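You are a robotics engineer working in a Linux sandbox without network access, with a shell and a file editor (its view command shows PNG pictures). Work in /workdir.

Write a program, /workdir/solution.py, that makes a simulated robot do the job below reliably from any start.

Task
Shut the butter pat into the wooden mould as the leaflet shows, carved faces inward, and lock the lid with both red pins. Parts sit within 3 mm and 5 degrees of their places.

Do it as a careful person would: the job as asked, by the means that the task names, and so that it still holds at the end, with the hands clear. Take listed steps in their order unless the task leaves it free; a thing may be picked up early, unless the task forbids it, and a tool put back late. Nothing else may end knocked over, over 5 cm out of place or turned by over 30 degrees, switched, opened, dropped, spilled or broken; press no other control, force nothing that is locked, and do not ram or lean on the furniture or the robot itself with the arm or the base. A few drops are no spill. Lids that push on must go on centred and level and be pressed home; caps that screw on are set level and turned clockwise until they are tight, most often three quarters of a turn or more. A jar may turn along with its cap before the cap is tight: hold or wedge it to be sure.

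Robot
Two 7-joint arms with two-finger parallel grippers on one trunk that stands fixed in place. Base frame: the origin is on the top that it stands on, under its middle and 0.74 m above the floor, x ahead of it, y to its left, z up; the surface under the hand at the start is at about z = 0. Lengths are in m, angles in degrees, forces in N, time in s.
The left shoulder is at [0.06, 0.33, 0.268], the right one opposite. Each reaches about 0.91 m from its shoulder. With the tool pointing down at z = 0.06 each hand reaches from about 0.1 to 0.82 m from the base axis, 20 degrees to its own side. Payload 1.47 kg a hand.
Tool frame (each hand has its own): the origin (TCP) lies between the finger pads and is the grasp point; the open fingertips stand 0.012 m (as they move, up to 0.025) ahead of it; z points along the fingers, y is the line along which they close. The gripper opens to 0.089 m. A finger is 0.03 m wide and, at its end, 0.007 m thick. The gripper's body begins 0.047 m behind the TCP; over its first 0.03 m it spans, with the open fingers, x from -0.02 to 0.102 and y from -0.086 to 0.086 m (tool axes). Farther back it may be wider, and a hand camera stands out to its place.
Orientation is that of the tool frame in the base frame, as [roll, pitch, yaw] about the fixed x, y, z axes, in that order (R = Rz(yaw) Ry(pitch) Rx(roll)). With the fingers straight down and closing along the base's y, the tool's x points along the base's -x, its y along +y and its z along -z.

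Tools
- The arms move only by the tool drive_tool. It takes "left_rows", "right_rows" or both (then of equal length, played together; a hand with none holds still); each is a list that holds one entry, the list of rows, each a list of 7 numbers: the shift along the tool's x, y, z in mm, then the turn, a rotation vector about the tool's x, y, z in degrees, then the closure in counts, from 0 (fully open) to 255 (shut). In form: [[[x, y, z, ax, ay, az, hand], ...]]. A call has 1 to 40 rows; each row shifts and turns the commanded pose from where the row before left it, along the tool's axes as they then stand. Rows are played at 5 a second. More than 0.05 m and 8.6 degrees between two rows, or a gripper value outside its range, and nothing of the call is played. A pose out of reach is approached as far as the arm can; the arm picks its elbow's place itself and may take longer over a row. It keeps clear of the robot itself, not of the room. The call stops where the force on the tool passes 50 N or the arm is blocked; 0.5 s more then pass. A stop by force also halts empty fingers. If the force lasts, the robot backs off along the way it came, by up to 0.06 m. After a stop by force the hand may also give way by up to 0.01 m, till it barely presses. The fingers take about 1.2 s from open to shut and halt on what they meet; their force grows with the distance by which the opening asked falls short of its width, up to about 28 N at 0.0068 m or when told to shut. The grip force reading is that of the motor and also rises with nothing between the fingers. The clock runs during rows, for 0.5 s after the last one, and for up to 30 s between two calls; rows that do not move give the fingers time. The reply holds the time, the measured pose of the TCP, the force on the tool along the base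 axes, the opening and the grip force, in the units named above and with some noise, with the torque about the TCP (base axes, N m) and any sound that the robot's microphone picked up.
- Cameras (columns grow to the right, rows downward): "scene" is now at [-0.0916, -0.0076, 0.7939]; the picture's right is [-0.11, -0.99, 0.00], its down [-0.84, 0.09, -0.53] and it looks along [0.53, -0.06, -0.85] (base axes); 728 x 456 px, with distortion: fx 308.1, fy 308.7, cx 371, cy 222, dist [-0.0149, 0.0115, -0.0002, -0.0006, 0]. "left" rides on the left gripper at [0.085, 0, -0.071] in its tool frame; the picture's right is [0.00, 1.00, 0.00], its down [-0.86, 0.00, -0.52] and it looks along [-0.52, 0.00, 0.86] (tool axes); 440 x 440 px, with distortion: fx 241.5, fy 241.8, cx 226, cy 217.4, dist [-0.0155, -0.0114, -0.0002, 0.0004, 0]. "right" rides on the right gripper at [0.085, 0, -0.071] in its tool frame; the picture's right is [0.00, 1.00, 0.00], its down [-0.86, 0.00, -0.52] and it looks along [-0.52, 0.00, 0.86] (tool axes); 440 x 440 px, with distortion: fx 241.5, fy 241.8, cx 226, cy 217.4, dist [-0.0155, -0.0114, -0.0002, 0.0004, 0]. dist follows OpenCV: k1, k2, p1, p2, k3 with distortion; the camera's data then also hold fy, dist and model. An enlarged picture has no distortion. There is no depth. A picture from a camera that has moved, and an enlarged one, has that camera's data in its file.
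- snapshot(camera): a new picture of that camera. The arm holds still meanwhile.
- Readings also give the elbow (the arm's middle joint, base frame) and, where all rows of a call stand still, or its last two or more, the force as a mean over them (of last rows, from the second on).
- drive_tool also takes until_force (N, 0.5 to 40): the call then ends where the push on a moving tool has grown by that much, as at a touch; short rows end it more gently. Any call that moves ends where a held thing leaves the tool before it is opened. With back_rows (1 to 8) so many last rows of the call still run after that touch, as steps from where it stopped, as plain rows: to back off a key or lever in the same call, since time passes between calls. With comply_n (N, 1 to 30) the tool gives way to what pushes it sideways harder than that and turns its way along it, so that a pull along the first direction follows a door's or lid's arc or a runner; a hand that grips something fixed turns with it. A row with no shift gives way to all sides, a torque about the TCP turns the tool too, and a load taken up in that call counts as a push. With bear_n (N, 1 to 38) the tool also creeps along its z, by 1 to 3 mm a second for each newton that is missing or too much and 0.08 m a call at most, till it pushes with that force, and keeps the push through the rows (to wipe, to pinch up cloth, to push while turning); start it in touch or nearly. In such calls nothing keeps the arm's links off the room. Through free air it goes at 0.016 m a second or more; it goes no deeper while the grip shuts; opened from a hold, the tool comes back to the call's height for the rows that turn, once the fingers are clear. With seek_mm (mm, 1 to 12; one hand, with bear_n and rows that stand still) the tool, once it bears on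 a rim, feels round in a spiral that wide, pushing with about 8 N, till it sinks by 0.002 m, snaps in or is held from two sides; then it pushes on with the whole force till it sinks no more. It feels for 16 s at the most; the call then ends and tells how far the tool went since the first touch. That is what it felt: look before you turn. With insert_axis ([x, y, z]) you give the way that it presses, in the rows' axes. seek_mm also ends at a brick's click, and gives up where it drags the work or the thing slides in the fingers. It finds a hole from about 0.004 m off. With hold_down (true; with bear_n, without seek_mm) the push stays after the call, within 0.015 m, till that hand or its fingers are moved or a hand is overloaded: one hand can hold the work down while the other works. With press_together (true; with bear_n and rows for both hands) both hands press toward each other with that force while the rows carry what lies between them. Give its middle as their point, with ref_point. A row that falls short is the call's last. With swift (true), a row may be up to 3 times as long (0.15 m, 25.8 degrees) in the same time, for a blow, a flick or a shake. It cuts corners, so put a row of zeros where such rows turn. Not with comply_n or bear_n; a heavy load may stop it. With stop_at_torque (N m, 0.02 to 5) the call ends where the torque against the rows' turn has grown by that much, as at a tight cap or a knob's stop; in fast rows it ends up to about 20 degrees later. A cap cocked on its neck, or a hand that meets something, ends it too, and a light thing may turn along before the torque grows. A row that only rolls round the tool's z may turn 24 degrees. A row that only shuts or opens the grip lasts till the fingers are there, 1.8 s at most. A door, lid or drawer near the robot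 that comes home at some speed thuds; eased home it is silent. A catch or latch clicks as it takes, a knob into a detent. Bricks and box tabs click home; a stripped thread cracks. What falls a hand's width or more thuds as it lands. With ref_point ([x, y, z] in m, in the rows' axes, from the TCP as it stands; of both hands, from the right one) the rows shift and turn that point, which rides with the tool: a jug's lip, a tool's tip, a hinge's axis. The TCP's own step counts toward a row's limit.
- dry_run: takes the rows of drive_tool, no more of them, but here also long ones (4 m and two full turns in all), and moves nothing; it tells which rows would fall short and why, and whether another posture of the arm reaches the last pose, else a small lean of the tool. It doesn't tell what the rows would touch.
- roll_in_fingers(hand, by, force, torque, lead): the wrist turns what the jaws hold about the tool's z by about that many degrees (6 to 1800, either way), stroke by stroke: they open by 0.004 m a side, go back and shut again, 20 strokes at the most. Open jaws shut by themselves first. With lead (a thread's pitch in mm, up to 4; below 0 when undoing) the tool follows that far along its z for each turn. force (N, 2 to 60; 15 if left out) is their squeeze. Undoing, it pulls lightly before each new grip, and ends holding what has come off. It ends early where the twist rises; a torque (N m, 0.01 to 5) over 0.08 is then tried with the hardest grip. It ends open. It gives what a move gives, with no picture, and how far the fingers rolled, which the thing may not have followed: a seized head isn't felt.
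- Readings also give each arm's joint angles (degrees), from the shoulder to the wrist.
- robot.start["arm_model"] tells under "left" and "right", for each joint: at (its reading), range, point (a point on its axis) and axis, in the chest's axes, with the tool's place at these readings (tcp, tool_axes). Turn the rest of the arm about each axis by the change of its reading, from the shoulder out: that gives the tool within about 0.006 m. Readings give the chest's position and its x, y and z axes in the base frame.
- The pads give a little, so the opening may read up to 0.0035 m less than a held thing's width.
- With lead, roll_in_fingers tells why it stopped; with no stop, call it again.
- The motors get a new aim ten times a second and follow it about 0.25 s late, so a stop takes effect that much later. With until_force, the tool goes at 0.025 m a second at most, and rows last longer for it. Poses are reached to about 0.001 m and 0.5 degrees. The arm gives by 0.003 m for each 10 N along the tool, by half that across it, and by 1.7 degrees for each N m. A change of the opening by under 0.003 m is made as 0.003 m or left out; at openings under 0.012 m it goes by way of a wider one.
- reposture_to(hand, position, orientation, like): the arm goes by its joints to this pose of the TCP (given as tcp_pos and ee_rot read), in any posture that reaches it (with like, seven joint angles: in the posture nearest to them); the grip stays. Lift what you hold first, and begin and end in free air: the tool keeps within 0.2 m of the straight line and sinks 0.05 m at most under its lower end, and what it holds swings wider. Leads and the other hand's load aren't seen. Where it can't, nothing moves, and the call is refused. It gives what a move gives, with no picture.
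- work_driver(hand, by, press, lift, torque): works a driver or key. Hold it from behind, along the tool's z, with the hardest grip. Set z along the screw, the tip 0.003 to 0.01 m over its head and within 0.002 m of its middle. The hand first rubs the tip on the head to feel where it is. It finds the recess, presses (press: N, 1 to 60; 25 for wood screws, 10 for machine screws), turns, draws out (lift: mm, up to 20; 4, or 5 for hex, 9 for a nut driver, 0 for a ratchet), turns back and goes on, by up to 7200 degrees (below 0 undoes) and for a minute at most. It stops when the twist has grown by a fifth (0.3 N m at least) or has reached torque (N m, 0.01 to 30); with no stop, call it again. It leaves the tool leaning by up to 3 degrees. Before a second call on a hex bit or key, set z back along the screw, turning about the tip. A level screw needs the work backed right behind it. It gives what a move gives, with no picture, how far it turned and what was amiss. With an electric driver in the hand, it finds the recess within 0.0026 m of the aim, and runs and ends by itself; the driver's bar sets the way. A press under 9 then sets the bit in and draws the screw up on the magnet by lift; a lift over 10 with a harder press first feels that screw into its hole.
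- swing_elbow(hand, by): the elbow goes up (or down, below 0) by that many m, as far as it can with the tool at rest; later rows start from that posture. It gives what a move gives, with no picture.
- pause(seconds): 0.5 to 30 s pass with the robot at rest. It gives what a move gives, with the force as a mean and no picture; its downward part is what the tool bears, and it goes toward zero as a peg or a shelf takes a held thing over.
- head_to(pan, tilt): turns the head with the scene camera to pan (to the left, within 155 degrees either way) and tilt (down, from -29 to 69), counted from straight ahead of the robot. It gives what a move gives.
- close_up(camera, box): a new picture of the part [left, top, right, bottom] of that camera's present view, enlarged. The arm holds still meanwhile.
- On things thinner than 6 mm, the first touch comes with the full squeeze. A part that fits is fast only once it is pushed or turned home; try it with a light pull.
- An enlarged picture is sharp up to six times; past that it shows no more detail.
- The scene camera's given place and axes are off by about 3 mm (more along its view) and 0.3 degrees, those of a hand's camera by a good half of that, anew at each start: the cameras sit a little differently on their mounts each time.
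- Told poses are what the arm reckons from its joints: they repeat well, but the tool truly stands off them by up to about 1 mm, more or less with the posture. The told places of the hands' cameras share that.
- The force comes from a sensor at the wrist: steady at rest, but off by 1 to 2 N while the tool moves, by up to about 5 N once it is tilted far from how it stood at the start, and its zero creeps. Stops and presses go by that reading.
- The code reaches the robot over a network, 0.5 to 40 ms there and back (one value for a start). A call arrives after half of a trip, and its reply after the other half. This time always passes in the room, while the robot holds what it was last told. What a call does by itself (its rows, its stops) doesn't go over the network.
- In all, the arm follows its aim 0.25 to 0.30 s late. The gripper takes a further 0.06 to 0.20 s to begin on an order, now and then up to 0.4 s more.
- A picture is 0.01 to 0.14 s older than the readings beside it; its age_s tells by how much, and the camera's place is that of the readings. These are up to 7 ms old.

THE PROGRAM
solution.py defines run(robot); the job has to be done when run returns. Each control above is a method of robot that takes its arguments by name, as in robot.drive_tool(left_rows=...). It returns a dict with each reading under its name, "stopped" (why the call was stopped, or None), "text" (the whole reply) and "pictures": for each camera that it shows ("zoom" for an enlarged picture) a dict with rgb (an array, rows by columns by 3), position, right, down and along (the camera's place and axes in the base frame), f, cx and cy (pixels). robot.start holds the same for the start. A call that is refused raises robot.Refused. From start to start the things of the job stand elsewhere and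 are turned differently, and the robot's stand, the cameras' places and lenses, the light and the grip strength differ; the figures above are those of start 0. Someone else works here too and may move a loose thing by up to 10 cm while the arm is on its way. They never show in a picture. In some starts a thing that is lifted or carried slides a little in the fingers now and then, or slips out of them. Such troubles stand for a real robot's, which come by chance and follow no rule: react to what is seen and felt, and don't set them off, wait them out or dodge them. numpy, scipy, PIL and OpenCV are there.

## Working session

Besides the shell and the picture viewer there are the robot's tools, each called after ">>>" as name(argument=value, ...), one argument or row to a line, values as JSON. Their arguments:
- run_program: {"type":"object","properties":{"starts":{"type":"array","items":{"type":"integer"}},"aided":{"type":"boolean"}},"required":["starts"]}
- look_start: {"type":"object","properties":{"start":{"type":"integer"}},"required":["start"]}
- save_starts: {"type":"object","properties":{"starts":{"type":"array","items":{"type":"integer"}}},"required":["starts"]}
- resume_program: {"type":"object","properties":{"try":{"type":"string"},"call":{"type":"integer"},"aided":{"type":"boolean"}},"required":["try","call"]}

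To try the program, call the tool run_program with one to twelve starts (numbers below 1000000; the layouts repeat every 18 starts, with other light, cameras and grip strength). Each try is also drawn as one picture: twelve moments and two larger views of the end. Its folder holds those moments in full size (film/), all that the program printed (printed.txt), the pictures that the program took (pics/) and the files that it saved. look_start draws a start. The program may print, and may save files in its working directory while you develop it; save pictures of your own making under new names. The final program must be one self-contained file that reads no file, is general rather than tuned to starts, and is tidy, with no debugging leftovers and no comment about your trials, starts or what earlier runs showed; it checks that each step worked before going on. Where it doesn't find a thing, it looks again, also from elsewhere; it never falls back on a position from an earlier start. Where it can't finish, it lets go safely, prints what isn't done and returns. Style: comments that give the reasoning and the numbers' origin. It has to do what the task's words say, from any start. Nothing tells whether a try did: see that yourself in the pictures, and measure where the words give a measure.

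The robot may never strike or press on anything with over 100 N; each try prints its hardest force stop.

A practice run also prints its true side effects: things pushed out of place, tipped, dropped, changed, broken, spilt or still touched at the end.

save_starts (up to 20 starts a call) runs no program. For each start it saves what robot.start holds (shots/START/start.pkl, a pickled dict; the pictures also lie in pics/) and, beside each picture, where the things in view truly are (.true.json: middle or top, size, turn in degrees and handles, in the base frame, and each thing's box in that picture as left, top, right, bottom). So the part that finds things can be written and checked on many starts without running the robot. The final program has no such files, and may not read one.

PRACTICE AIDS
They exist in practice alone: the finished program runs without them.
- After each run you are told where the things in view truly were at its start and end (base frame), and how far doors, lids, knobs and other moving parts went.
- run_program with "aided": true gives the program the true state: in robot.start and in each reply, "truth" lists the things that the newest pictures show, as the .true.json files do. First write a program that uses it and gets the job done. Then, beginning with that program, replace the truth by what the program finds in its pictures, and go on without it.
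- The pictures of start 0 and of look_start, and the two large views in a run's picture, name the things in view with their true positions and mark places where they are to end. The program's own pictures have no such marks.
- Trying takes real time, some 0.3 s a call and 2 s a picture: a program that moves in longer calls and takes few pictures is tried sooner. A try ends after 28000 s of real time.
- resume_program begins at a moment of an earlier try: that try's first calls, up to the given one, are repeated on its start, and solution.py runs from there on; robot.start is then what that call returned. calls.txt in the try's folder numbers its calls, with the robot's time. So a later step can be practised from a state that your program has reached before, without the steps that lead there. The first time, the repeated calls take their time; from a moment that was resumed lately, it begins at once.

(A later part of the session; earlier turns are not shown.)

```bash
cd /workdir; cat dev/arm.py dev/rig.py
```

```text
from geo import *


# ---------------------------------------------------------------------------------------------
# The hand (mm, tool frame), measured in pictures taken by the other hand's camera
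# ---------------------------------------------------------------------------------------------

WIDEST = 88.7 * MM


def fingertip(opening):
    """How far the fingertips stand ahead of the TCP: they swing on 55 mm links."""
    return math.sqrt((56 * MM) ** 2 - (opening / 2 - 9 * MM) ** 2) - 31.5 * MM


def finger_pieces(opening, length=42):
    """One finger's end: the plate with the pad and the narrower rib behind it."""
    h, t = opening / 2 / MM, fingertip(opening) / MM
    return [box((-15.5, 15.5), (h + 0.3, h + 7.15), (t - length, t)), box((-9.4, 9.4), (h + 7.15, h + 12.8), (t - length, t - 11.3))]


def hand_pieces(opening):
    h, t = opening / 2 / MM, fingertip(opening) / MM
    knee_y, knee_z = np.interp(h, (5, 13, 27, 44), (55, 61, 74, 86)), np.interp(h, (5, 13, 27, 44), (-40, -44, -52, -66))

    def link(half_width, outline):
        return [(x, y, z) for x in (-half_width, half_width) for y, z in outline]

    links = [link(14, [(h + 1, t - 42), (h + 16, t - 40), (h + 19, t - 46), (40, -58), (10, -58)]),
             link(9, [(h + 17, t - 42), (h + 10, t - 52), (knee_y, knee_z), (knee_y - 10, knee_z - 16)])]
    return mirrored(finger_pieces(opening) + links, 1) + [box((-24, 32), (-53, 53), (-150, -45))]


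@functools.lru_cache(None)
def hand_shape(opening_mm):
    """What the hand hides from its own camera."""
    return Shape(hand_pieces(opening_mm * MM), spacing=None)


@functools.lru_cache(None)
def hand_points(opening_mm):
    """Points, 4 mm apart, on the edges of the hand with its camera, for checks of close fits."""
    extras = [box((73, 106), (-20, 20), (-100, -62)), box((-58, -24), (-19, 19), (-118, -79))]
    points = []
    for piece in hand_pieces(opening_mm * MM) + extras:
        hull = ConvexHull(np.array(piece) * MM)
        for i, j in {tuple(sorted(e)) for s in hull.simplices for e in itertools.combinations(s, 2)}:
            a, b = hull.points[[i, j]]
            points.append(np.linspace(a, b, 2 + int(np.linalg.norm(b - a) / (4 * MM))))
    points = np.unique(np.concatenate(points).round(5), axis=0)
    return points[points[:, 2] > -0.12]


def hand_gap(T, opening, bodies):
    """The least distance between the hand at T and the bodies or the table."""
    points = apply(T, hand_points(round(opening / MM)))
    gap = points[:, 2].min()
    for body in bodies:
        local = apply(inv(body.T), points)
        local = local[((local > body.shape.corners.min(0) - 0.02) & (local < body.shape.corners.max(0) + 0.02)).all(1)]
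        if len(local):
            gap = min(gap, body.shape.distance(local).min())
    return min(gap, 0.02)


# ---------------------------------------------------------------------------------------------
# The arms: kinematics, postures and paths
# ---------------------------------------------------------------------------------------------

# robot.start["arm_model"] turned back to all joints at zero, where the arm points straight up
# and its joints turn about z and y by turns. The left arm is the right one's mirror image.
UPPER_ARM, FOREARM, WRIST = np.array([[52.5, 0, 293], [-77.5, 0, 342.5], [-76, 0, 247]]) * MM
TOOL_AT_ZERO = np.diag([-1.0, -1, 1])

# Balls that fill the links, laid over the scene camera's pictures: link, centre from the
# shoulder, elbow or wrist (mm, link axes), radius.
LINK_BALLS = np.array([
    (0, 0, 0, -235, 65), (0, 0, 0, -165, 55), (0, 0, 0, -100, 55), (0, 0, 0, -45, 55), (0, 0, 10, 0, 58),
    (1, 0, 85, 0, 54), (1, 0, 85, 55, 50), (1, 0, 80, 110, 54), (1, 0, 10, 115, 56), (1, 0, 0, 170, 52),
    (2, -45, 0, -70, 52), (2, -15, 0, -20, 56), (2, 0, 0, 10, 52),
    (3, 0, -80, 0, 52), (3, -38, -80, 42, 50), (3, -72, -75, 80, 50), (3, -77, -5, 85, 52), (3, -77, 0, 140, 47),
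    (4, 0, 0, -150, 46), (4, 0, 0, -100, 46), (4, 0, 25, -55, 48), (4, 0, 45, 0, 46),
    (5, 0, -25, 0, 48), (5, -40, -15, 0, 48), (5, -76, 0, 5, 50), (5, -76, 0, 60, 45)], float)
# The head's post and neck (x, y, z, radius; m).
NECK = np.array([(0, 0, z, 0.06) for z in (0.02, 0.1, 0.18, 0.26, 0.34)]
                + [(-0.025 * k, 0, 0.34 + 0.09 * k, 0.06) for k in range(1, 5)] + [(-0.11, 0, 0.8, 0.1)])
# Out to the side and high up, the shoulder's bulge to the rear: clear of the view and of the other arm.
PARKED = np.radians([90, -15, -165, 75, 0, 92, 0])


def about(axis, angle):
    c, s, o = np.cos(angle), np.sin(angle), np.zeros_like(angle)
    rows = [c, o, s, o, o + 1, o, -s, o, c] if axis == "y" else [c, -s, o, s, c, o, o, o, o + 1]
    return np.stack(rows, -1).reshape(np.shape(angle) + (3, 3))


def ball_gaps(a, b):
    """Distances between two sets of balls (..., n, 4) and (..., m, 4)."""
    squares = (a[..., :3] ** 2).sum(-1)[..., None] + (b[..., :3] ** 2).sum(-1)[..., None, :] \
        - 2 * a[..., :3] @ np.swapaxes(b[..., :3], -1, -2)
    return np.sqrt(np.maximum(squares, 0)) - a[..., 3:] - b[..., None, :, 3]


def between(A, B, step, degrees):
    """Poses on the straight way from A (left out) to B."""
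    way = untwist(inv(A) @ B)
    count = max(1, math.ceil(max(np.linalg.norm(way[:3]) / step, np.linalg.norm(way[3:]) / math.radians(degrees)) - 1e-6))
    return [A @ twist(way * k / count) for k in range(1, count + 1)]


class Chain:
    """One arm's geometry. Postures are arrays (..., 7) in radians."""

    def __init__(self, name, start):
        side = 1 if name == "right" else -1
        model = start["arm_model"][name]
        self.shoulder = np.array(start["chest position"]) + model["point"][0]
        self.sense = np.array([side, 1, side, 1, side, 1, side])
        self.limits = np.radians(model["range"])
        self.limits[3, 1] = math.radians(170)      # here the forearm meets the upper arm
        self.link = LINK_BALLS[:, 0].astype(int)
        self.centres = LINK_BALLS[:, 1:4] * [1, side, 1] * MM

    def frames(self, q):
        q = q * self.sense
        R = list(itertools.accumulate((about("zy"[i % 2], q[..., i]) for i in range(7)), np.matmul))
        elbow = self.shoulder + R[2] @ UPPER_ARM
        wrist = elbow + R[3] @ FOREARM
        origins = [self.shoulder + 0 * elbow] * 3 + [elbow, wrist, wrist, wrist + R[5] @ WRIST]
        return np.stack(R, -3), np.stack(origins, -2)

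    def tool(self, q):
        R, origins = self.frames(q)
        return pose(origins[6], R[6] @ TOOL_AT_ZERO)

    def jacobian(self, R, origins):
        axes = np.stack([R[..., i, :, 2 - i % 2] for i in range(7)], -2) * self.sense[:, None]
        return np.swapaxes(np.concatenate([np.cross(axes, origins[..., 6:, :] - origins), axes], -1), -1, -2)

    def solve(self, T):
        """All postures that reach T, with the last joint in steps of 2 degrees."""
        q7 = np.radians(np.arange(-174, 175, 2.0))
        R6 = T[:3, :3] @ TOOL_AT_ZERO @ about("z", -q7)
        span = T[:3, 3] - R6 @ WRIST - self.shoulder
        a, b = np.linalg.norm(UPPER_ARM), np.linalg.norm(FOREARM)
        bend = ((span ** 2).sum(1) - a * a - b * b) / (2 * a * b)
        q4 = np.arccos(bend.clip(-1, 1)) + math.atan2(*UPPER_ARM[::2]) - math.atan2(*FOREARM[::2])
        span4, span6 = about("y", -q4) @ UPPER_ARM + FOREARM, np.einsum("nji,nj->ni", R6, span)
        lean = span4[:, 2] / np.hypot(span6[:, 0], span6[:, 2])
        found = []
        for wrist_way, shoulder_way in itertools.product((1, -1), repeat=2):
            q6 = np.arctan2(-span6[:, 0], span6[:, 2]) + wrist_way * np.arccos(lean.clip(-1, 1))
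            span5 = np.einsum("nij,nj->ni", about("y", q6), span6)
            q5 = np.arctan2(span4[:, 1], span4[:, 0]) - np.arctan2(span5[:, 1], span5[:, 0])
            R3 = shoulder_way * R6 @ about("y", -q6) @ about("z", -q5) @ about("y", -q4)
            q1, q3 = np.arctan2(R3[:, 1, 2], R3[:, 0, 2]), np.arctan2(R3[:, 2, 1], -R3[:, 2, 0])
            q2 = shoulder_way * np.arccos((shoulder_way * R3[:, 2, 2]).clip(-1, 1))
            found.append(np.stack([q1, q2, q3, q4, q5, q6, q7], 1)[(abs(bend) < 1) & (abs(lean) < 1)])
        q = (np.concatenate(found) * self.sense + np.pi) % (2 * np.pi) - np.pi
        return q[self.play(q) > 0]

    def follow(self, q, T):
        """The postures that drive_tool ends in: it moves the joints as little as it can."""
        for _ in range(3):
            R, origins = self.frames(q)
            error = np.c_[T[:3, 3] - origins[:, 6],
                          Rot.from_matrix(T[:3, :3] @ np.swapaxes(R[:, 6] @ TOOL_AT_ZERO, 1, 2)).as_rotvec()]
            J = self.jacobian(R, origins)
            Jt = np.swapaxes(J, 1, 2)
            q = q + (Jt @ np.linalg.solve(J @ Jt + 1e-5 * np.eye(6), error[..., None]))[..., 0]
        return q, np.linalg.norm(error, axis=1) < 2e-3

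    def play(self, q):
        """Degrees left to the nearest joint limit."""
        return np.degrees(np.minimum(q - self.limits[:, 0], self.limits[:, 1] - q).min(-1))

    def strain(self, q):
        """0 for an easy posture; grows near limits and singular postures, and with a low elbow."""
        R, origins = self.frames(q)
        ease = np.linalg.svd(self.jacobian(R, origins) * np.array([[1], [1], [1], [0.3], [0.3], [0.3]]), compute_uv=False)[..., -1]
        play = self.play(q)
        strain = (np.maximum(0, 25 - play) / 12) ** 2 + (np.maximum(0, 0.09 - ease) / 0.035) ** 2 \
            + (np.maximum(0, 0.42 - origins[..., 3, 2]) / 0.1) ** 2 + 0.1 * (q[..., 2] ** 2 + q[..., 4] ** 2)
        return np.where((play > 3) & (ease > 0.025), strain, np.inf)

    def balls(self, q, carried):
        """The links' balls, then those that ride on the tool, in the base frame."""
        R, origins = self.frames(q)
        anchor = np.array([0, 0, 3, 3, 4, 4])[self.link]
        links = origins[..., anchor, :] + (R[..., self.link, :, :] @ self.centres[..., None])[..., 0]
        riding = origins[..., 6:, :] + carried[:, :3] @ np.swapaxes(R[..., 6, :, :] @ TOOL_AT_ZERO, -1, -2)
        centres = np.concatenate([links, riding], -2)
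        radii = np.r_[LINK_BALLS[:, 4] * MM, carried[:, 3]]
        return np.concatenate([centres, np.broadcast_to(radii[:, None], centres.shape[:-1] + (1,))], -1)

    def self_gap(self, balls):
        """The least distance between links that aren't neighbours, and to the neck."""
        link = np.r_[self.link, np.full(balls.shape[-2] - len(self.link), 7)]
        gaps = ball_gaps(balls, balls[..., :len(self.link), :])
        gaps = np.where(link[:, None] - self.link >= 3, gaps, 1)
        return np.minimum(gaps.min((-1, -2)), ball_gaps(balls, NECK).min((-1, -2)))


def hand_balls(opening):
    h = opening / 2 / MM
    one_side = [(0, h + 5, 6, 25), (0, h + 12, -22, 22), (0, h + 32, -48, 24), (4, 25, -75, 42)]
    middle = [(0, 0, -130, 52), (88, 0, -80, 27), (52, 0, -108, 16), (-42, 0, -98, 28)]
    return np.concatenate([one_side, np.array(one_side) * [1, -1, 1, 1], middle]) * MM


def room_gap(balls, bodies):
    """The least distance of each set of balls from the table and the bodies."""
    gaps = balls[..., 2] - balls[..., 3]
    for body in bodies:
        near = np.linalg.norm(balls[..., :3] - apply(body.T, body.shape.middle), axis=-1) < body.shape.radius + 0.12
        if near.any():
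            distance = body.shape.distance(apply(inv(body.T), balls[near][:, :3])) - balls[near][:, 3]
            gaps[near] = np.minimum(gaps[near], distance)
    return gaps.min(-1)
from arm import *
from see import *


class Trouble(Exception):
    """A step didn't work."""


class Arm(Chain):
    """One arm: its latest readings and its moves."""

    def __init__(self, rig, name):
        super().__init__(name, rig.robot.start)
        self.rig, self.name = rig, name
        self.note(rig.robot.start)
        self.aim = self.T               # the commanded pose, from which rows are counted
        self.closure = 0
        self.load = None                # what the hand holds: a Body in the tool frame
        self.lens = inv(self.T) @ View(rig.robot.start["pictures"][name]).T      # the camera's pose as told
        self.correction = np.eye(4)     # and how it truly sits
        self.calibrated = False
        self.parked = self.balls(PARKED, hand_balls(WIDEST))

    def note(self, reply):
        def read(key):
            return np.array(reply[f"{self.name}_{key}"], float)

        self.T = pose(read("tcp_pos"), Rot.from_euler("xyz", read("ee_rot"), degrees=True).as_matrix())
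        self.q = np.radians(read("joint angles"))
        self.opening, self.squeeze = float(read("opening")), float(read("finger_force"))
        self.force = read("wrist_force")

    @property
    def other(self):
        return next(arm for arm in self.rig.arms if arm is not self)

    def riders(self, opening=None, load=None):
        """Balls in the tool frame for the hand and for a load."""
        balls = hand_balls(self.opening if opening is None else opening)
        if load is not None:
            points = apply(load.T, load.shape.points[::len(load.shape.points) // 40])
            balls = np.r_[balls, np.c_[points, np.full(len(points), 8 * MM)]]
        return balls

    def standing(self):
        return self.balls(self.q, self.riders(load=self.load))

    # ----- straight moves

    def rows(self, poses):
        steps = [untwist(inv(A) @ B) for A, B in zip([self.aim] + poses, poses)]
        return [[*map(float, v[:3] / MM), *map(float, np.degrees(v[3:])), self.closure] for v in steps]

    def drive(self, poses, **options):
        """One row for each pose. Returns why the hand didn't get there, or None."""
        for i in range(0, len(poses), 40):
            part = poses[i:i + 40]
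            reply = self.rig.call("drive_tool", **{f"{self.name}_rows": [self.rows(part)]}, **options)
            distance, angle = apart(self.T, part[-1])
            stop = reply["stopped"] or ("it fell short" if distance > 4 * MM or angle > 2 else None)
            self.aim = self.T if stop else part[-1]
            if stop:
                return stop
        return None

    def feel(self, T, force):
        """Goes slowly to T; tells whether something stopped the hand on the way."""
        return self.drive(between(self.aim, T, 5 * MM, 3), until_force=force) is not None

    def move(self, *poses):
        """Straight moves through free air."""
        stop = self.drive([T for A, B in zip((self.aim,) + poses, poses) for T in between(A, B, 0.025, 7)])
        if stop:
            raise Trouble(f"the {self.name} hand was stopped: {stop}")

    def creep(self, T, force):
        """Like feel, but true to 0.3 mm or so. The joints lag by up to a millimetre, much the same all
        along a slow move, so each step is aimed off by what the readings showed after the last."""
        start, lag = self.aim, np.zeros(6)
        way = unit(T[:3, 3] - start[:3, 3]) @ T[:3, :3]
        for goal in between(start, T, 2.5 * MM, 2):
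            if self.drive([goal @ twist(-lag)], until_force=force):
                return True
            error = untwist(inv(goal) @ self.T)
            error[:3] -= way * (error[:3] @ way)
            lag += 0.7 * error
        return False

    def set_opening(self, opening):
        closure = int(round(255 * (1 - opening / WIDEST)))
        if closure != self.closure:
            self.closure = closure
            self.drive([self.aim])

    # ----- choosing postures

    def costs(self, q, riders, bodies, avoid=None):
        """How bad each posture is; infinite if a link comes within 10 mm of anything. The other
        arm counts as parked, unless its balls are given."""
        balls = self.balls(q, riders)
        avoid = self.other.parked if avoid is None else avoid
        gap = np.minimum.reduce([self.self_gap(balls), ball_gaps(balls, avoid).min((1, 2)) - 0.005,
                                 self.rig.gap(balls[:, 10:len(LINK_BALLS)], bodies) - 0.005])
        return np.where(gap > 0.01, self.strain(q) + (np.maximum(0, 0.04 - gap) / 0.02) ** 2, np.inf)

    def flow(self, q, poses, riders, bodies):
        """Where the straight ways through the poses take each of the postures q, and the worst cost on the way."""
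        q, worst = np.array(q), np.zeros(len(q))
        for T in (T for A, B in zip(poses, poses[1:]) for T in between(A, B, 0.04, 12)):
            alive = np.isfinite(worst)
            if not alive.any():
                break
            q[alive], reached = self.follow(q[alive], T)
            worst[alive] = np.maximum(worst[alive], np.where(reached, self.costs(q[alive], riders, bodies), np.inf))
        return q, worst

    def postures(self, poses, riders, bodies, avoid=None):
        """A dozen unlike postures at poses[0] from which the ways through the other poses are free, and their costs."""
        q = self.solve(poses[-1])
        if len(q) == 0:
            return q, np.zeros(0)
        q = q[np.argsort(self.strain(q))[:160]]
        costs, chosen = self.costs(q, riders, bodies, avoid), []
        for i in np.argsort(costs):
            if np.isfinite(costs[i]) and len(chosen) < 12 and all(abs(q[i] - q[j]).max() > 0.35 for j in chosen):
                chosen.append(i)
        q, worst = self.flow(q[chosen], poses[::-1], riders, bodies)
        worst = np.maximum(worst, costs[chosen])
        return q[np.isfinite(worst)], worst[np.isfinite(worst)]

    # ----- free moves by the joints

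    def route(self, goal, bodies):
        """Postures to pass on the way to `goal`, found by growing random trees from both ends."""
        riders, other = self.riders(load=self.load), self.other.standing()

        def gap(q):
            balls = self.balls(q, riders)
            return np.minimum.reduce([self.self_gap(balls) + 0.005, ball_gaps(balls, other).min((1, 2)) - 0.01,
                                      self.rig.gap(balls[:, 10:], bodies), (balls[:, 10:, 2] - balls[:, 10:, 3]).min(1) - 0.05])

        ends = np.array([self.q, goal])
        allowed = np.minimum(gap(ends) - 0.003, 0.025)
        lean = max(0.9 if self.load else 1.7, *(np.arccos(-self.frames(ends)[0][:, 6, 2, 2]) + 0.15))

        def free(a, b):
            q = np.linspace(a, b, 2 + int(abs(b - a).max() / 0.035))
            # Ends that are closer to something than 25 mm may be left at that distance.
            needed = np.minimum(0.025, (allowed + 0.05 * abs(q[:, None] - ends).max(2)).min(1))
            return (-self.frames(q)[0][:, 6, 2, 2] > math.cos(lean)).all() and (gap(q) > needed).all()

        if free(*ends):
            return [goal]
        random = np.random.default_rng(0)
        trees = [[ends[0]], [ends[1]]], [[None], [None]]
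        for attempt in range(1500):
            side = attempt % 2
            nodes, others = trees[0][side], trees[0][1 - side]
            wish = ends[0] + random.random() * (ends[1] - ends[0]) + random.normal(0, 0.25 + attempt / 1200, 7)
            wish = wish.clip(self.limits[:, 0] + 0.1, self.limits[:, 1] - 0.1)
            near = int(np.linalg.norm(np.array(nodes) - wish, axis=1).argmin())
            new = nodes[near] + (wish - nodes[near]) * min(1, 0.6 / abs(wish - nodes[near]).max())
            if not free(nodes[near], new):
                continue
            nodes.append(new)
            trees[1][side].append(near)
            meet = int(np.linalg.norm(np.array(others) - new, axis=1).argmin())
            if free(new, others[meet]):
                halves = []
                for tree, i in ((0, meet if side else len(nodes) - 1), (1, len(nodes) - 1 if side else meet)):
                    halves.append([])
                    while i is not None:
                        halves[-1].append(trees[0][tree][i])
                        i = trees[1][tree][i]
                way, short = halves[0][::-1] + halves[1], []
                while len(way) > 1:
                    way = way[next(k for k in range(len(way) - 1, 0, -1) if k == 1 or free(way[0], way[k])):]
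                    short.append(way[0])
                return short
        return None

    def legs(self, a, b):
        """Splits a joint move till each leg keeps to reposture_to's corridor with room to spare."""
        places = self.frames(np.linspace(a, b, 15))[1][:, 6]
        straight = np.linspace(places[0], places[-1], 15)
        if np.linalg.norm(places - straight, axis=1).max() < 0.14 and places[:, 2].min() > straight[:, 2].min() - 0.035:
            return [b]
        return self.legs(a, (a + b) / 2) + self.legs((a + b) / 2, b)

    def travel(self, goal, bodies):
        if abs(goal - self.q).max() < (0.15 if goal is PARKED else 0.02):
            return
        route = self.route(goal, bodies)
        if route is None:
            raise Trouble(f"no free way for the {self.name} arm")
        for q in [leg for a, b in zip([self.q] + route, route) for leg in self.legs(a, b)]:
            T = self.tool(q)
            reply = self.rig.call("reposture_to", hand=self.name, position=T[:3, 3].tolist(), like=np.degrees(q).tolist(),
                                  orientation=Rot.from_matrix(T[:3, :3]).as_euler("xyz", degrees=True).tolist())
            self.aim = self.T if reply["stopped"] else T
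            if reply["stopped"]:
                raise Trouble(f"the {self.name} arm was stopped: {reply['stopped']}")

    # ----- pictures

    def look(self, points=None):
        """A picture from the hand's camera, enlarged round the points if there are any."""
        if points is None:
            picture = self.rig.call("snapshot", camera=self.name)["pictures"][self.name]
        else:
            lens = self.rig.robot.start["pictures"][self.name]
            picture = self.rig.close_up(self.name, lens, self.T @ self.lens, points)
        hands = [Body(hand_shape(round(arm.opening / MM)), arm.T) for arm in self.rig.arms]
        return View(picture, self.correction, hands)

    def calibrate(self):
        """Finds how the camera sits on its mount from the outline of the wide open fingers."""
        self.set_opening(WIDEST)
        ends = np.array(mirrored(finger_pieces(WIDEST, 28), 1)) * MM
        view = self.look(apply(self.T, ends.reshape(-1, 3)))
        fingers = Shape(apply(inv(self.lens), ends) / MM, 1)
        fingers.sharp[:] = False        # black on black: only the outline shows
        view.blockers = []
        # The mounts are said to be off by about 1.5 mm, more along the view, and by 0.15 degrees.
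        found = fit(fingers, view.T, [view], spread((1.2, 1.2, 2.5), 0.15))
        if found.match > 0.45:
            self.correction, self.calibrated = inv(found.T) @ view.T, True


class Rig:
    """The robot with both arms."""

    def __init__(self, robot):
        self.robot = robot
        self.arms = [Arm(self, "left"), Arm(self, "right")]
        self.area = None                # the corners of the table's part that is known to be clear

    def call(self, control, **arguments):
        try:
            reply = getattr(self.robot, control)(**arguments)
        except self.robot.Refused as refusal:
            raise Trouble(f"{control} was refused: {refusal}") from None
        if "left_tcp_pos" in reply:
            for arm in self.arms:
                arm.note(reply)
        return reply

    def gap(self, balls, bodies):
        """Room round the balls. Where the cameras haven't surveyed, things up to 0.3 m tall may stand."""
        outside = 1.0 if self.area is None else np.maximum(self.area[0] - balls[..., :2], balls[..., :2] - self.area[1]).max(-1)
        return np.minimum(room_gap(balls, bodies), np.maximum(-outside, balls[..., 2] - 0.3 - balls[..., 3]).min(-1))

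    def close_up(self, camera, lens, T, points):
        local = apply(inv(T), points)
        uv = [lens["cx"], lens["cy"]] + lens["f"] * local[:, :2] / np.maximum(local[:, 2:], 0.02)
        size = np.array(lens["rgb"].shape[1::-1])
        low, high = uv.min(0).clip(0, size), uv.max(0).clip(0, size)
        half = size / 2 * np.clip(((high - low + 12) / size).max(), 1 / 6, 1)     # no more detail past 6 times
        middle = ((low + high) / 2).clip(half, size - half)
        corners = [int(v) for v in np.r_[middle - half, middle + half]]
        return self.call("close_up", camera=camera, box=corners)["pictures"]["zoom"]

    def overview(self):
        """The scene camera's view of the whole table, from four pictures enlarged 2.5 times."""
        self.call("head_to", pan=0, tilt=60)
        wide = View(self.call("snapshot", camera="scene")["pictures"]["scene"])
        tiles = [View(self.call("close_up", camera="scene", box=[u, v, u + 291, v + 182])["pictures"]["zoom"])
                 for u in (95, 360) for v in (50, 185)]
        return mosaic(wide, tiles).cover(np.concatenate([arm.standing() for arm in self.arms] + [NECK[:5]]))
```

```bash
cd /workdir; cat dev/hold.py dev/dbg.py; cat dev/lg.sh dev/tr.py dev/ev.py dev/f3.py dev/build.py
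```

```text
from rig import *
from table import *


# ---------------------------------------------------------------------------------------------
# How each part is held and where it goes
# ---------------------------------------------------------------------------------------------

# width: between the pads; open, release: the opening to come and to let go with;
# gates: how far from its seat the part first meets something, the tight one last (all mm).
Handling = collections.namedtuple("Handling", "width open release gates")
HANDLING = {"tall side": Handling(10, 30, 30, (8,)), "low side": Handling(10, 30, 18, (60, 29)),
            "butter": Handling(56, 78, 66, (60,)), "lid": Handling(30, 55, 55, (37,)), "pin": Handling(10, 20, 20, (50,))}
# Seats in the base's frame. A side's carved face is its +y face, so it looks at the middle.
SEATS = {"tall side": [turn(Z, a) @ shift(0, -40 * MM, 10 * MM) for a in (0, 180)],
         "low side": [turn(Z, a) @ shift(0, -40 * MM, 18 * MM) for a in (90, 270)],
         "butter": [turn(Z, a) @ shift(z=18 * MM) for a in range(0, 360, 45)],
         "lid": [turn(Z, a) @ shift(z=68 * MM) for a in (0, 180)],
         "pin": [shift(x * MM, 0, 95.9 * MM) @ turn(Z, a) for x in (78, -78) for a in (90, 270)]}
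# A pin goes in only till the pads (15.5 mm) are near the lid's ear (15 mm); it is pushed the rest.
PIN_SHORT = 32 * MM
# There is no room for fingers beside the butter, so it slips from them over this last stretch.
BUTTER_FALL = 26 * MM
CLEARANCE = 1.5 * MM        # between the hand and what it isn't to touch

# spin: a turn that leaves the thing as it is; tool: the hand's pose in the frame so turned.
Grasp = collections.namedtuple("Grasp", "cost spin tool")
# route: poses to pass, or a posture to go to; posture: which of those offered it starts from.
Delivery = collections.namedtuple("Delivery", "cost posture seat route")


def from_above(kind, height, yaw=0, lean=0, aside=0):
    """The hand's pose with the fingertips at that height (mm). It leans toward its camera,
    in the plane of the pads, and stands `aside` mm to the camera's side of the middle."""
    return turn(Z, yaw) @ shift(aside * MM, 0, height * MM) @ turn(X, 180) @ turn(Y, -lean) @ shift(z=-fingertip(HANDLING[kind].width * MM))


def grasps(kind):
    same = np.eye(4)
    if kind == "tall side":
        return [Grasp(abs(lean) / 10, same, from_above(kind, 43, yaw, lean)) for yaw in (0, 180) for lean in (0, 20, -20)]
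    if kind == "low side":      # held upright, the finger's link meets the post before the side is down
        return [Grasp(cost, same, from_above(kind, 44, yaw, lean, aside))
                for yaw in (0, 180) for cost, lean, aside in ((0, 22, 8), (0.5, 0, 0), (2, -22, -8))]
    if kind == "butter":        # by its top, as there is no room for fingers in the mould
        return [Grasp(abs(lean) / 10, turn(Z, yaw), from_above(kind, 36, 0, lean)) for yaw in range(0, 360, 30) for lean in (0, 15, -15, -30)]
    if kind == "lid":           # from across it the camera sees both ears
        return [Grasp(abs(lean) / 15 + (yaw % 180 == 0), same, from_above(kind, 33, yaw, lean))
                for yaw in (90, 270, 0, 180) for lean in (0, 15, -15, 30, -30)]
    # A pin is taken between its cradles; to reach a far one the hand rolls round it.
    return [Grasp(abs(roll) / 20, turn(Z, yaw) @ turn(X, roll), from_above(kind, -6)) for yaw in (0, 180) for roll in (0, 15, -15, 25, -25, 35, -35, 45, -45)]


def off_seat(kind, seat, distance):
    """The pose that far from the seat along the way in."""
    return seat @ shift(-distance) if kind == "pin" else shift(z=distance) @ seat


def over_seat(kind, seat):
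    """Where the way in starts: 25 mm above the posts' tops."""
    T = off_seat(kind, seat, (HANDLING[kind].gates[0] + 10) * MM)
    return shift(z=0.14 - T[2, 3]) @ T


def looking_at(point, azimuth, slant, distance):
    """The pose of an upright camera that has the point in the middle of its picture."""
    return shift(*point) @ turn(Z, azimuth + 90) @ turn(X, 180 + slant) @ shift(z=-distance)


def placed(T, balls):
    return np.c_[apply(T, balls[:, :3]), balls[:, 3]]


class Planner:
    """Chooses arm, grasp, seat and postures together, so that a part that is picked up can be fitted."""

    def __init__(self, rig, table):
        self.rig, self.table = rig, table
        self.shortfalls = {}

    def free_seats(self, kind):
        return [seat for seat in SEATS[kind] if all(apart(seat, part.seat)[0] > 0.02 for part in self.table.fitted(kind))]

    def shortfall(self, kind, seat, tool):
        """How far from its seat the part has to be let go, for the opening hand to touch nothing."""
        bodies = [Body(SHAPES["base"], np.eye(4))] + [Body(part.shape, part.seat) for part in self.table.fitted()]
        key = kind, len(bodies), seat.tobytes(), tool.tobytes()
        if key not in self.shortfalls:
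            self.shortfalls[key] = next((distance for distance in PIN_SHORT * (kind == "pin") + np.arange(0, 45) * MM
                                         if all(hand_gap(off_seat(kind, seat, distance) @ tool, opening * MM, bodies) > CLEARANCE
                                                for opening in (HANDLING[kind].width, HANDLING[kind].release))), None)
        return self.shortfalls[key]

    def way_in(self, thing, seat, tool):
        """The hand's poses from over the seat to where it lets go; None if the hand has no room."""
        kind, base = thing.kind, self.table.base
        short = self.shortfall(kind, seat, tool)
        if short is None:
            return None
        distances = [(HANDLING[kind].gates[0] + 10) * MM] + [0.09] * (kind == "pin") + [short]      # it draws back to push a pin
        poses = [base.T @ T @ tool for T in [over_seat(kind, seat)] + [off_seat(kind, seat, d) for d in distances]]
        loose = [other for other in self.table.standing(thing) if other is not base and other.seat is None]
        return poses if all(hand_gap(T, HANDLING[kind].release * MM, loose) > 5 * MM for T in poses) else None

    def delivery(self, arm, thing, tool, start, postures, costs, bound=np.inf):
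        """The best way to a seat for a hand that holds the thing at `tool` and stands at `start` in one of the
        postures. A load is best carried low and straight; failing that, the arm goes by its joints."""
        kind, bodies, best = thing.kind, self.table.standing(thing), None
        riders = arm.riders(HANDLING[kind].release * MM, Body(thing.shape, inv(tool)))
        for seat in sorted(self.free_seats(kind), key=lambda seat: apart(start, self.table.base.T @ seat @ tool)[1]):
            way = self.way_in(thing, seat, tool)
            if way is None:
                continue
            drop = self.shortfall(kind, seat, tool) - (kind == "pin") * PIN_SHORT - (kind == "butter") * BUTTER_FALL
            raised = shift(z=max(0, way[0][2, 3] - start[2, 3])) @ start
            halfway, angle = raised @ twist(untwist(inv(raised) @ way[0]) / 2), apart(raised, way[0])[1]
            other_way_round = pose(halfway[:3, 3], turn(Z, 180)[:3, :3] @ halfway[:3, :3])
            for via, toll in ((halfway, angle / 200), (other_way_round, (360 - angle) / 200), (None, 5)):
                toll += max(0, drop) / (5 * MM)
                if toll + costs.min() >= bound or via is other_way_round and angle < 90:
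                    continue
                if via is None:
                    goals, worst = arm.postures(way, riders, bodies)
                    routes = [(worst[j] + 0.3 * np.linalg.norm(goal - q), i, goal) for j, goal in enumerate(goals) for i, q in enumerate(postures)]
                else:
                    swept = [T for A, B in ((raised, via), (via, way[0])) for T in between(A, B, 0.03, 15)]
                    if self.rig.gap(np.concatenate([placed(T, riders) for T in swept]), bodies) < 5 * MM:
                        continue
                    worst = arm.flow(postures, [start, raised, via] + way, riders, bodies)[1]
                    routes = [(cost, i, [raised, via, way[0]]) for i, cost in enumerate(worst)]
                for cost, i, route in routes:
                    if toll + costs[i] + cost < bound:
                        bound = toll + costs[i] + cost
                        best = Delivery(bound, i, seat, route)
        return best

    def reach(self, thing, grasp):
        """The hand's poses before, at and after the grasp."""
        T = thing.T @ grasp.spin @ grasp.tool
        return T @ shift(z=-0.08), T, shift(z=0.03) @ T

    def room(self, thing, grasp):
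        """The least gap round the hand as it comes down on the thing and shuts."""
        T, handling, bodies = self.reach(thing, grasp)[1], HANDLING[thing.kind], self.table.standing(thing)
        return min(hand_gap(T @ shift(z=-back * MM), opening * MM, bodies)
                   for back, opening in ((0, handling.width), (0, handling.open), (25, handling.open), (50, handling.open)))

    def fetch(self, things):
        """The best (thing, arm, grasp, posture to start from)."""
        kind, best, least = things[0].kind, None, np.inf
        for grasp, thing in sorted(itertools.product(grasps(kind), things), key=lambda pair: pair[0].cost):
            room = self.room(thing, grasp)
            for arm in self.rig.arms if room > CLEARANCE else ():
                toll = grasp.cost + max(0, 4 * MM - room) / MM
                if toll + 0.5 >= least:
                    continue
                poses, riders, bodies = self.reach(thing, grasp), arm.riders(HANDLING[kind].open * MM), self.table.standing(thing)
                postures, costs = arm.postures(poses, riders, bodies)
                if len(postures):
                    costs = costs + toll + 0.1 * np.linalg.norm(arm.q - postures, axis=1)
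                    lifted = arm.flow(postures, poses, riders, bodies)[0]
                    delivery = self.delivery(arm, thing, grasp.tool, poses[-1], lifted, costs, least - 0.2)
                    if delivery:
                        best, least = (thing, arm, grasp, postures[delivery.posture]), delivery.cost
        if best is None:
            raise Trouble(f"no hand can take the {kind} to its place")
        return best

    def viewpoint(self, arms, point, outlooks, avoid=None):
        """The best (arm, posture) for a hand's camera to look at the point. Each outlook is a cost
        and the camera's place: its azimuth, its slant from plumb and its distance."""
        best, least, bodies = None, np.inf, self.table.standing()
        for (toll, azimuth, slant, distance), arm, spin in itertools.product(sorted(outlooks), arms, (0, 60, -60, 180)):
            # The fingers fill the lower part of the picture, so the point is put 10 degrees above its middle.
            T = looking_at(point, azimuth, slant, distance) @ turn(Z, spin) @ turn(X, -10) @ inv(arm.lens)
            toll, riders = toll + abs(spin) / 90, arm.riders()
            if toll < least and self.rig.gap(placed(T, riders), bodies) > 0.03:
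                postures, costs = arm.postures([T], riders, bodies, avoid)
                for q, cost in zip(postures, toll + costs + 0.1 * np.linalg.norm(arm.q - postures, axis=1)):
                    if cost < least:
                        best, least = (arm, q), cost
        return best

    def watchpoint(self, arm, thing, seat):
        """Where the other hand can watch this one fit the thing. What slides in the fingers does so along
        the pads, which the holding hand's camera sees edge-on; so the other looks at the pads face-on."""
        way = self.way_in(thing, seat, inv(arm.load.T))
        riders, bodies, q = arm.riders(load=arm.load), self.table.standing(), arm.q[None]
        swept = [arm.standing()]
        for A, B in zip([arm.T] + way, way):
            q = arm.flow(q, [A, B], riders, bodies)[0]
            swept.append(arm.balls(q[0], riders))
        swept = np.concatenate(swept) + [0, 0, 0, 0.01]
        points = apply(way[1] @ arm.load.T, thing.shape.points[::7])
        screens = bodies + [Body(hand_shape(round(arm.opening / MM)), way[1])]
        point, outlooks = (2 * points.mean(0) + self.table.base.middle) / 3, []
        for side, off, slant, distance in itertools.product((90, -90), (0, 20, -20, 40, -40, 55, -55), (55, 42), (0.34, 0.42)):
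            azimuth = heading(way[1]) + side + off
            eye = looking_at(point, azimuth, slant, distance)[:3, 3]
            hidden = np.any([body.hides(eye, points, 0) for body in screens], 0).mean()
            sight_line = np.c_[np.linspace(eye, point, 12)[:9], np.full(9, 0.02)]
            if ball_gaps(sight_line, swept[swept[:, 3] > 0.054]).min() > 0:
                outlooks.append((5 * hidden + (off / 40) ** 2 + (slant < 50) / 2 + (distance > 0.4) / 2, azimuth, slant, distance))
        return self.viewpoint([arm.other], point, outlooks, swept)
from job import *


import os, pickle, time, traceback
np.set_printoptions(precision=2, suppress=True, linewidth=200)
_LOG = open("log.txt", "w"); _N = [0]; _EV = []; _JOB = []; _T0 = time.time(); _CLOCK = [0]; _TRUTH = {}; _FIT = [None]
_print = print
def _log(*a):
    _LOG.write(f"[{_N[0]} {_CLOCK[0]:.0f}s] " + " ".join(map(str, a)) + "\n"); _LOG.flush()
def print(*a):
    _log("PRINT", *a)
    if str(a[0]).startswith(("Not done", "!", "Done")): _print(f"[{_N[0]}]", *a)
def _p(T): return "None" if T is None else f"({T[0,3]*1e3:.1f},{T[1,3]*1e3:.1f},{T[2,3]*1e3:.1f} y{heading(T):.1f} t{math.degrees(math.acos(min(1,abs(T[2,2])))):.1f})"
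def _v(T): return untwist(T) * [1e3, 1e3, 1e3, 57.3, 57.3, 57.3]
def _state():
    j = _JOB[0]; f = _FIT[0]
    return dict(things=[{k: v for k, v in vars(t).items() if k != "shape"} for t in j.table.things], area=j.rig.area,
                arms=[dict(T=a.T, q=a.q, aim=a.aim, opening=a.opening, closure=a.closure, correction=a.correction, calibrated=a.calibrated, lens=a.lens, load=a.load and a.load.T) for a in j.rig.arms],
                fitting=f and dict(kind=f.kind, thing=f.thing and j.table.things.index(f.thing), arm=f.arm and f.arm.name, watcher=f.watcher and f.watcher.name, seat=f.seat, home=f.home))
_call = Rig.call
def _logged_call(self, control, **k):
    try: r = _call(self, control, **k)
    except Trouble as e:
        _log("REFUSED", e); raise
    _N[0] += 1; _CLOCK[0] = r.get("clock", _CLOCK[0])
    if r.get("truth"): _TRUTH[_N[0]] = r["truth"]
    name = k.get("hand") or k.get("camera") or ("left" if "left_rows" in k else "right")
    a = next((a for a in self.arms if a.name == name), None)
    if control in ("drive_tool", "reposture_to", "pause"):
        rows = k.get(name + "_rows", [[]])[0]
        _log("   ", control[:5], name[0], len(rows), _p(a.T), f"F{a.force} o{a.opening*1e3:.1f} g{a.squeeze}", r["stopped"] or "", f"dq{abs(np.degrees(a.q) - k['like']).max():.0f}" if "like" in k else "")
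        extra = [l for l in r["text"].split("\n") if not l.startswith(("left_", "right_", "clock", "chest", "head", "truth", "left joints", "right joints", "stopped"))]
        if extra: _log("    TEXT", " | ".join(extra)[:300])
    return r
Rig.call = _logged_call
_match = Table.match
def _logged_match(self, thing, T, views, *a, **k):
    f = _match(self, thing, T, views, *a, **k)
    _EV.append(dict(n=_N[0], views=[getattr(v, "n", None) for v in views], viewT=[v.T for v in views], i=self.things.index(thing), T0=T, T=f.T, match=f.match, seen=f.seen, args=(a, k), state=_state()))
    if getattr(views[0], "n", None): _log("     fit", thing.kind, len(views), f"m{f.match:.2f} q{f.merit:.2f} s{f.seen:.2f}", _p(f.T), _v(inv(T) @ f.T))
    return f
Table.match = _logged_match
_look = Arm.look
def _logged_look(self, *a):
    v = _look(self, *a); v.n = (_N[0], self.name); return v
Arm.look = _logged_look
def _wrap(name, f):
    def g(self, *a, **k):
        if isinstance(self, Fitting): _FIT[0] = self
        _log("==", name, getattr(self, "kind", ""), *[getattr(x, "kind", getattr(x, "name", x if isinstance(x, (str, bool, float)) else "")) for x in a])
        _STATES[_N[0], name] = _state(); before = isinstance(self, Fitting) and self.arm and self.arm.load and self.arm.load.T
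        try: r = f(self, *a, **k)
        except Trouble as e:
            _log("TROUBLE in", name, e); raise
        if name in ("survey", "search", "read_faces"):
            for t in self.table.things: _log("     ", t.kind, _p(t.T), "" if t.faced else "unfaced", "" if t.seat is None else "fitted")
        if name == "sight": _log("  slid", _v(inv(before) @ self.arm.load.T), "off seat", _v(inv(self.base.T @ self.seat) @ self.thing.T), f"m{_EV[-1]['match']:.2f}")
        if name in ("check",) or name == "measure" and not self.thing.held: _log("  off seat", _v(inv(self.base.T @ self.seat) @ self.thing.T), f"m{_EV[-1]['match']:.2f}")
        return r
    return g
_STATES = {}
for _c in (Scout, Fitting):
    for _name, _f in list(vars(_c).items()):
        if callable(_f) and not _name.startswith("_") and _name not in ("holds", "step", "left", "hand", "onward", "shortfall", "views", "go", "find", "park"): setattr(_c, _name, _wrap(_name, _f))
_init = Scout.__init__
def _job_init(self, *a):
    _init(self, *a); _JOB.append(self)
Scout.__init__ = _job_init
_run = run
def run(robot):
    try: _run(robot)
    except Exception:
        _log(traceback.format_exc()); _print(traceback.format_exc()[-600:])
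    finally:
        _log("real time", time.time() - _T0, "cpu", time.process_time())
        pickle.dump(dict(events=_EV, states=_STATES, truth=_TRUTH, last=_state(), start={k: v for k, v in robot.start.items()}), open("log.pkl", "wb"))
#!/bin/bash
# lg.sh run from to [all]
f=$(ls -d /workdir/runs/$1)/log.txt
awk -v a=$2 -v b=$3 '{n=substr($1,2)+0; if (n>=a && n<=b) print}' $f | if [ "$4" = all ]; then cat; elif [ "$4" = mov ]; then grep -v "   fit \|== measure"; else grep -v "   fit \|    drive\|    repos\|== measure\|== sight\|TEXT"; fi | cut -c1-190
import sys,pickle,glob
d=pickle.load(open(glob.glob(f'/workdir/runs/{sys.argv[1]}')[0]+'/log.pkl','rb'))['truth'];last={}
for n,things in d.items():
    if isinstance(things,dict): things=things['things']
    if len(sys.argv)>3 and not int(sys.argv[3])<=n<=int(sys.argv[4]): continue
    r=[(t['centre'],t['yaw'],t.get('tilt')) for t in things if sys.argv[2] in t['name']]
    if r and r!=last: print(n,r);last=r
import sys,glob,pickle,json,time; sys.path.insert(0,'/workdir/dev')
from job import *
from mont import mont
from shapes import draw
from PIL import Image
np.set_printoptions(precision=2,suppress=True,linewidth=170)
class Run:
    def __init__(s,name):
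        s.dir=glob.glob(f'/workdir/runs/{name}')[0];s.log=pickle.load(open(s.dir+'/log.pkl','rb'));s.ev=s.log['events']
        ns=[int(l.split()[0]) for l in open(s.dir+'/calls.txt') if l.split()[-1] in('snapshot','close_up')]
        fs=[f for f in sorted(glob.glob(s.dir+'/pics/*.png')) if '/000_' not in f];s.files=dict(zip(ns[::-1],fs[::-1]))
    def pic(s,n,cam='*'):
        f=s.files[n];d=json.load(open(f[:-3]+'json'));d['rgb']=np.array(Image.open(f).convert('RGB'));return d
    def view(s,nv,state):
        n,name=nv;a=state['arms'][name=='right']
        return View(s.pic(n),a['correction'],[Body(hand_shape(round(a['opening']/MM)),a['T']) for a in state['arms']])
    def table(s,state):
        tb=Table()
        for t,d in zip(tb.things,sorted(state['things'],key=lambda d:list(KINDS).index(d['kind']))): vars(t).update(d)
        return tb
    def event(s,n,kind,k=-1):
        e=[e for e in s.ev if e['n']==n and e['state']['things'][e['i']]['kind'].startswith(kind)][k]
        tb=s.table(e['state']);vs=[s.view(v,e['state']) for v in e['views']]
        for v,T in zip(vs,e['viewT']): v.T=T
        return e,tb,tb.things[e['i']] if e['i']>3 else next(t for t in tb.things if t.kind==e['state']['things'][e['i']]['kind']),vs
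    def restore(s,n=None,name=None):
        st=s.log['last'] if n is None else s.log['states'][n,name] if name else [v for k,v in s.log['states'].items() if k[0]==n][-1]
        class Fake: start=s.log['start']
        rig=Rig(Fake);tb=s.table(st);rig.area=st['area'];held=[t for t in tb.things if t.held]
        for a,d in zip(rig.arms,st['arms']):
            vars(a).update(d)
            if a.load is not None: a.load=Body(held[0].shape,a.load)
        sc=Scout(rig,tb,Planner(rig,tb));f=None
        if st['fitting']:
            d=st['fitting'];f=Fitting(sc,d['kind']);f.seat,f.home=d['seat'],d['home'];f.thing=None if d['thing'] is None else tb.things[d['thing']]
            f.arm,f.watcher=(next((a for a in rig.arms if a.name==d[k]),None) for k in('arm','watcher'))
        return rig,tb,sc,f
    def overview(s,n):
        """n: the last close_up call"""
        ch=[Chain(k,s.log['start']) for k in('left','right')]
        return mosaic(View(s.pic(n-4)),[View(s.pic(k)) for k in range(n-3,n+1)]).cover(np.concatenate([c.balls(PARKED,hand_balls(.03)) for c in ch]+[NECK[:5]]))
def P(T): return "None" if T is None else f"({T[0,3]*1e3:.1f},{T[1,3]*1e3:.1f},{T[2,3]*1e3:.1f} y{heading(T):.1f} t{math.degrees(math.acos(min(1,abs(T[2,2])))):.1f})"
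if __name__=='__main__':
    ims=[]
    for spec in sys.argv[1:]:
        name,n,kind=spec.split(':');e,tb,th,views=Run(name).event(int(n),kind)
        ims+=[draw(v,[Body(th.shape,e['T'])],tb.known(th),1.5) for v in views]
    mont(ims,'/workdir/pics/a.png',min(3,len(ims)),1 if len(ims)<3 else .8)
from f1 import *; from table import *
for s in map(int,sys.argv[1:]):
    v=scene(s);t0=time.time();tb=Table();tb.survey(v,*TABLE);tr=truth(s);line=''
    for t in tb.things:
        if t.T is None: line+=f' {t.kind[:4]}:NONE';continue
        c=[T for k,T in tr if k==t.kind]
        if not c: line+=f' {t.kind[:4]}:?';continue
        T=min(c,key=lambda T:np.linalg.norm((T-t.T)[:2,3]));p=KINDS[t.kind][0];d=np.linalg.norm((T-t.T)[:2,3])*1000;a=abs((heading(T)-heading(t.T)+p/2)%p-p/2)
        line+=f' {t.kind[:4]}:{d:.0f}/{a:.0f}'+('!!' if d>12 or a>5 else '')+('' if t.kind not in SIDES else '?' if not t.faced else '-' if apart(T,t.T)[1]>90 else '+')
    print(s,round(time.time()-t0),line,flush=True)
import sys,re
out=''
for f in sys.argv[1:]:
    s=open(f'/workdir/dev/{f}.py').read()
    s=re.sub(r'^from (geo|arm|rig|parts|see|job|shapes|table|hold) import \*\n','',s,flags=re.M)
    out+=s.rstrip('\n')+'\n\n'
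open('/workdir/solution.py','w').write(out.rstrip('\n')+'\n')
```

```bash
cd /workdir; ls runs | tail -12; for r in runs/010*; do echo $r; grep -n "push_pin\|PRINT" $r/log.txt | cut -c1-160; done
```

```text
007_start51
007_start52
007_start53
008_start0
008_start2
008_start3
009_start2
010_start0
010_start2
010_start3
010_start5
011_start3
runs/010_start0
579:[189 249s] PRINT ! Go 1 at a low side failed: the left hand was stopped: stopped in row 24 (left hand): the held thing left the tool; the commanded pose is 
919:[293 384s] PRINT ! Go 1 at a butter failed: the butter sits 3 mm and 0 degrees off its place
1036:[380 543s] PRINT ! Go 2 at a butter failed: the base is nowhere to be seen
1141:[458 691s] PRINT ! Go 3 at a butter failed: the base is nowhere to be seen
1163:[467 699s] PRINT ! Go 4 at a butter failed: no hand can take the butter to its place
1165:[467 699s] PRINT Not done: butter, lid, pin, pin; no hand can take the butter to its place.
runs/010_start2
850:[342 448s] == push_pin pin
863:[347 454s] TROUBLE in push_pin the base isn't where it was seen
865:[347 454s] PRINT ! Go 1 at a pin failed: the base isn't where it was seen
1022:[421 564s] PRINT ! Go 2 at a pin failed: the base isn't where it was seen
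1029:[421 564s] PRINT Not done: pin, pin; reposture_to was refused: it found no way there; nothing moved.
runs/010_start3
524:[190 246s] PRINT ! Go 1 at a low side failed: no free way for the right arm
769:[287 385s] PRINT ! Go 1 at a butter failed: the butter isn't where it should be
979:[366 515s] PRINT ! Go 1 at a lid failed: the right hand was stopped: stopped in row 15 (right hand): the held thing left the tool; the commanded pose is now
1155:[438 605s] PRINT ! Go 1 at a pin failed: reposture_to was refused: it found no way there; nothing moved
1162:[438 605s] PRINT Not done: pin, pin; reposture_to was refused: it found no way there; nothing moved.
runs/010_start5
816:[294 380s] PRINT ! Go 1 at a pin failed: no hand can take the pin to its place
909:[362 525s] PRINT ! Go 2 at a pin failed: reposture_to was refused: it found no way there; nothing moved
993:[421 649s] PRINT ! Go 3 at a pin failed: reposture_to was refused: it found no way there; nothing moved
1082:[485 776s] PRINT ! Go 4 at a pin failed: reposture_to was refused: it found no way there; nothing moved
1084:[485 776s] PRINT Not done: pin, pin; reposture_to was refused: it found no way there; nothing moved.
```

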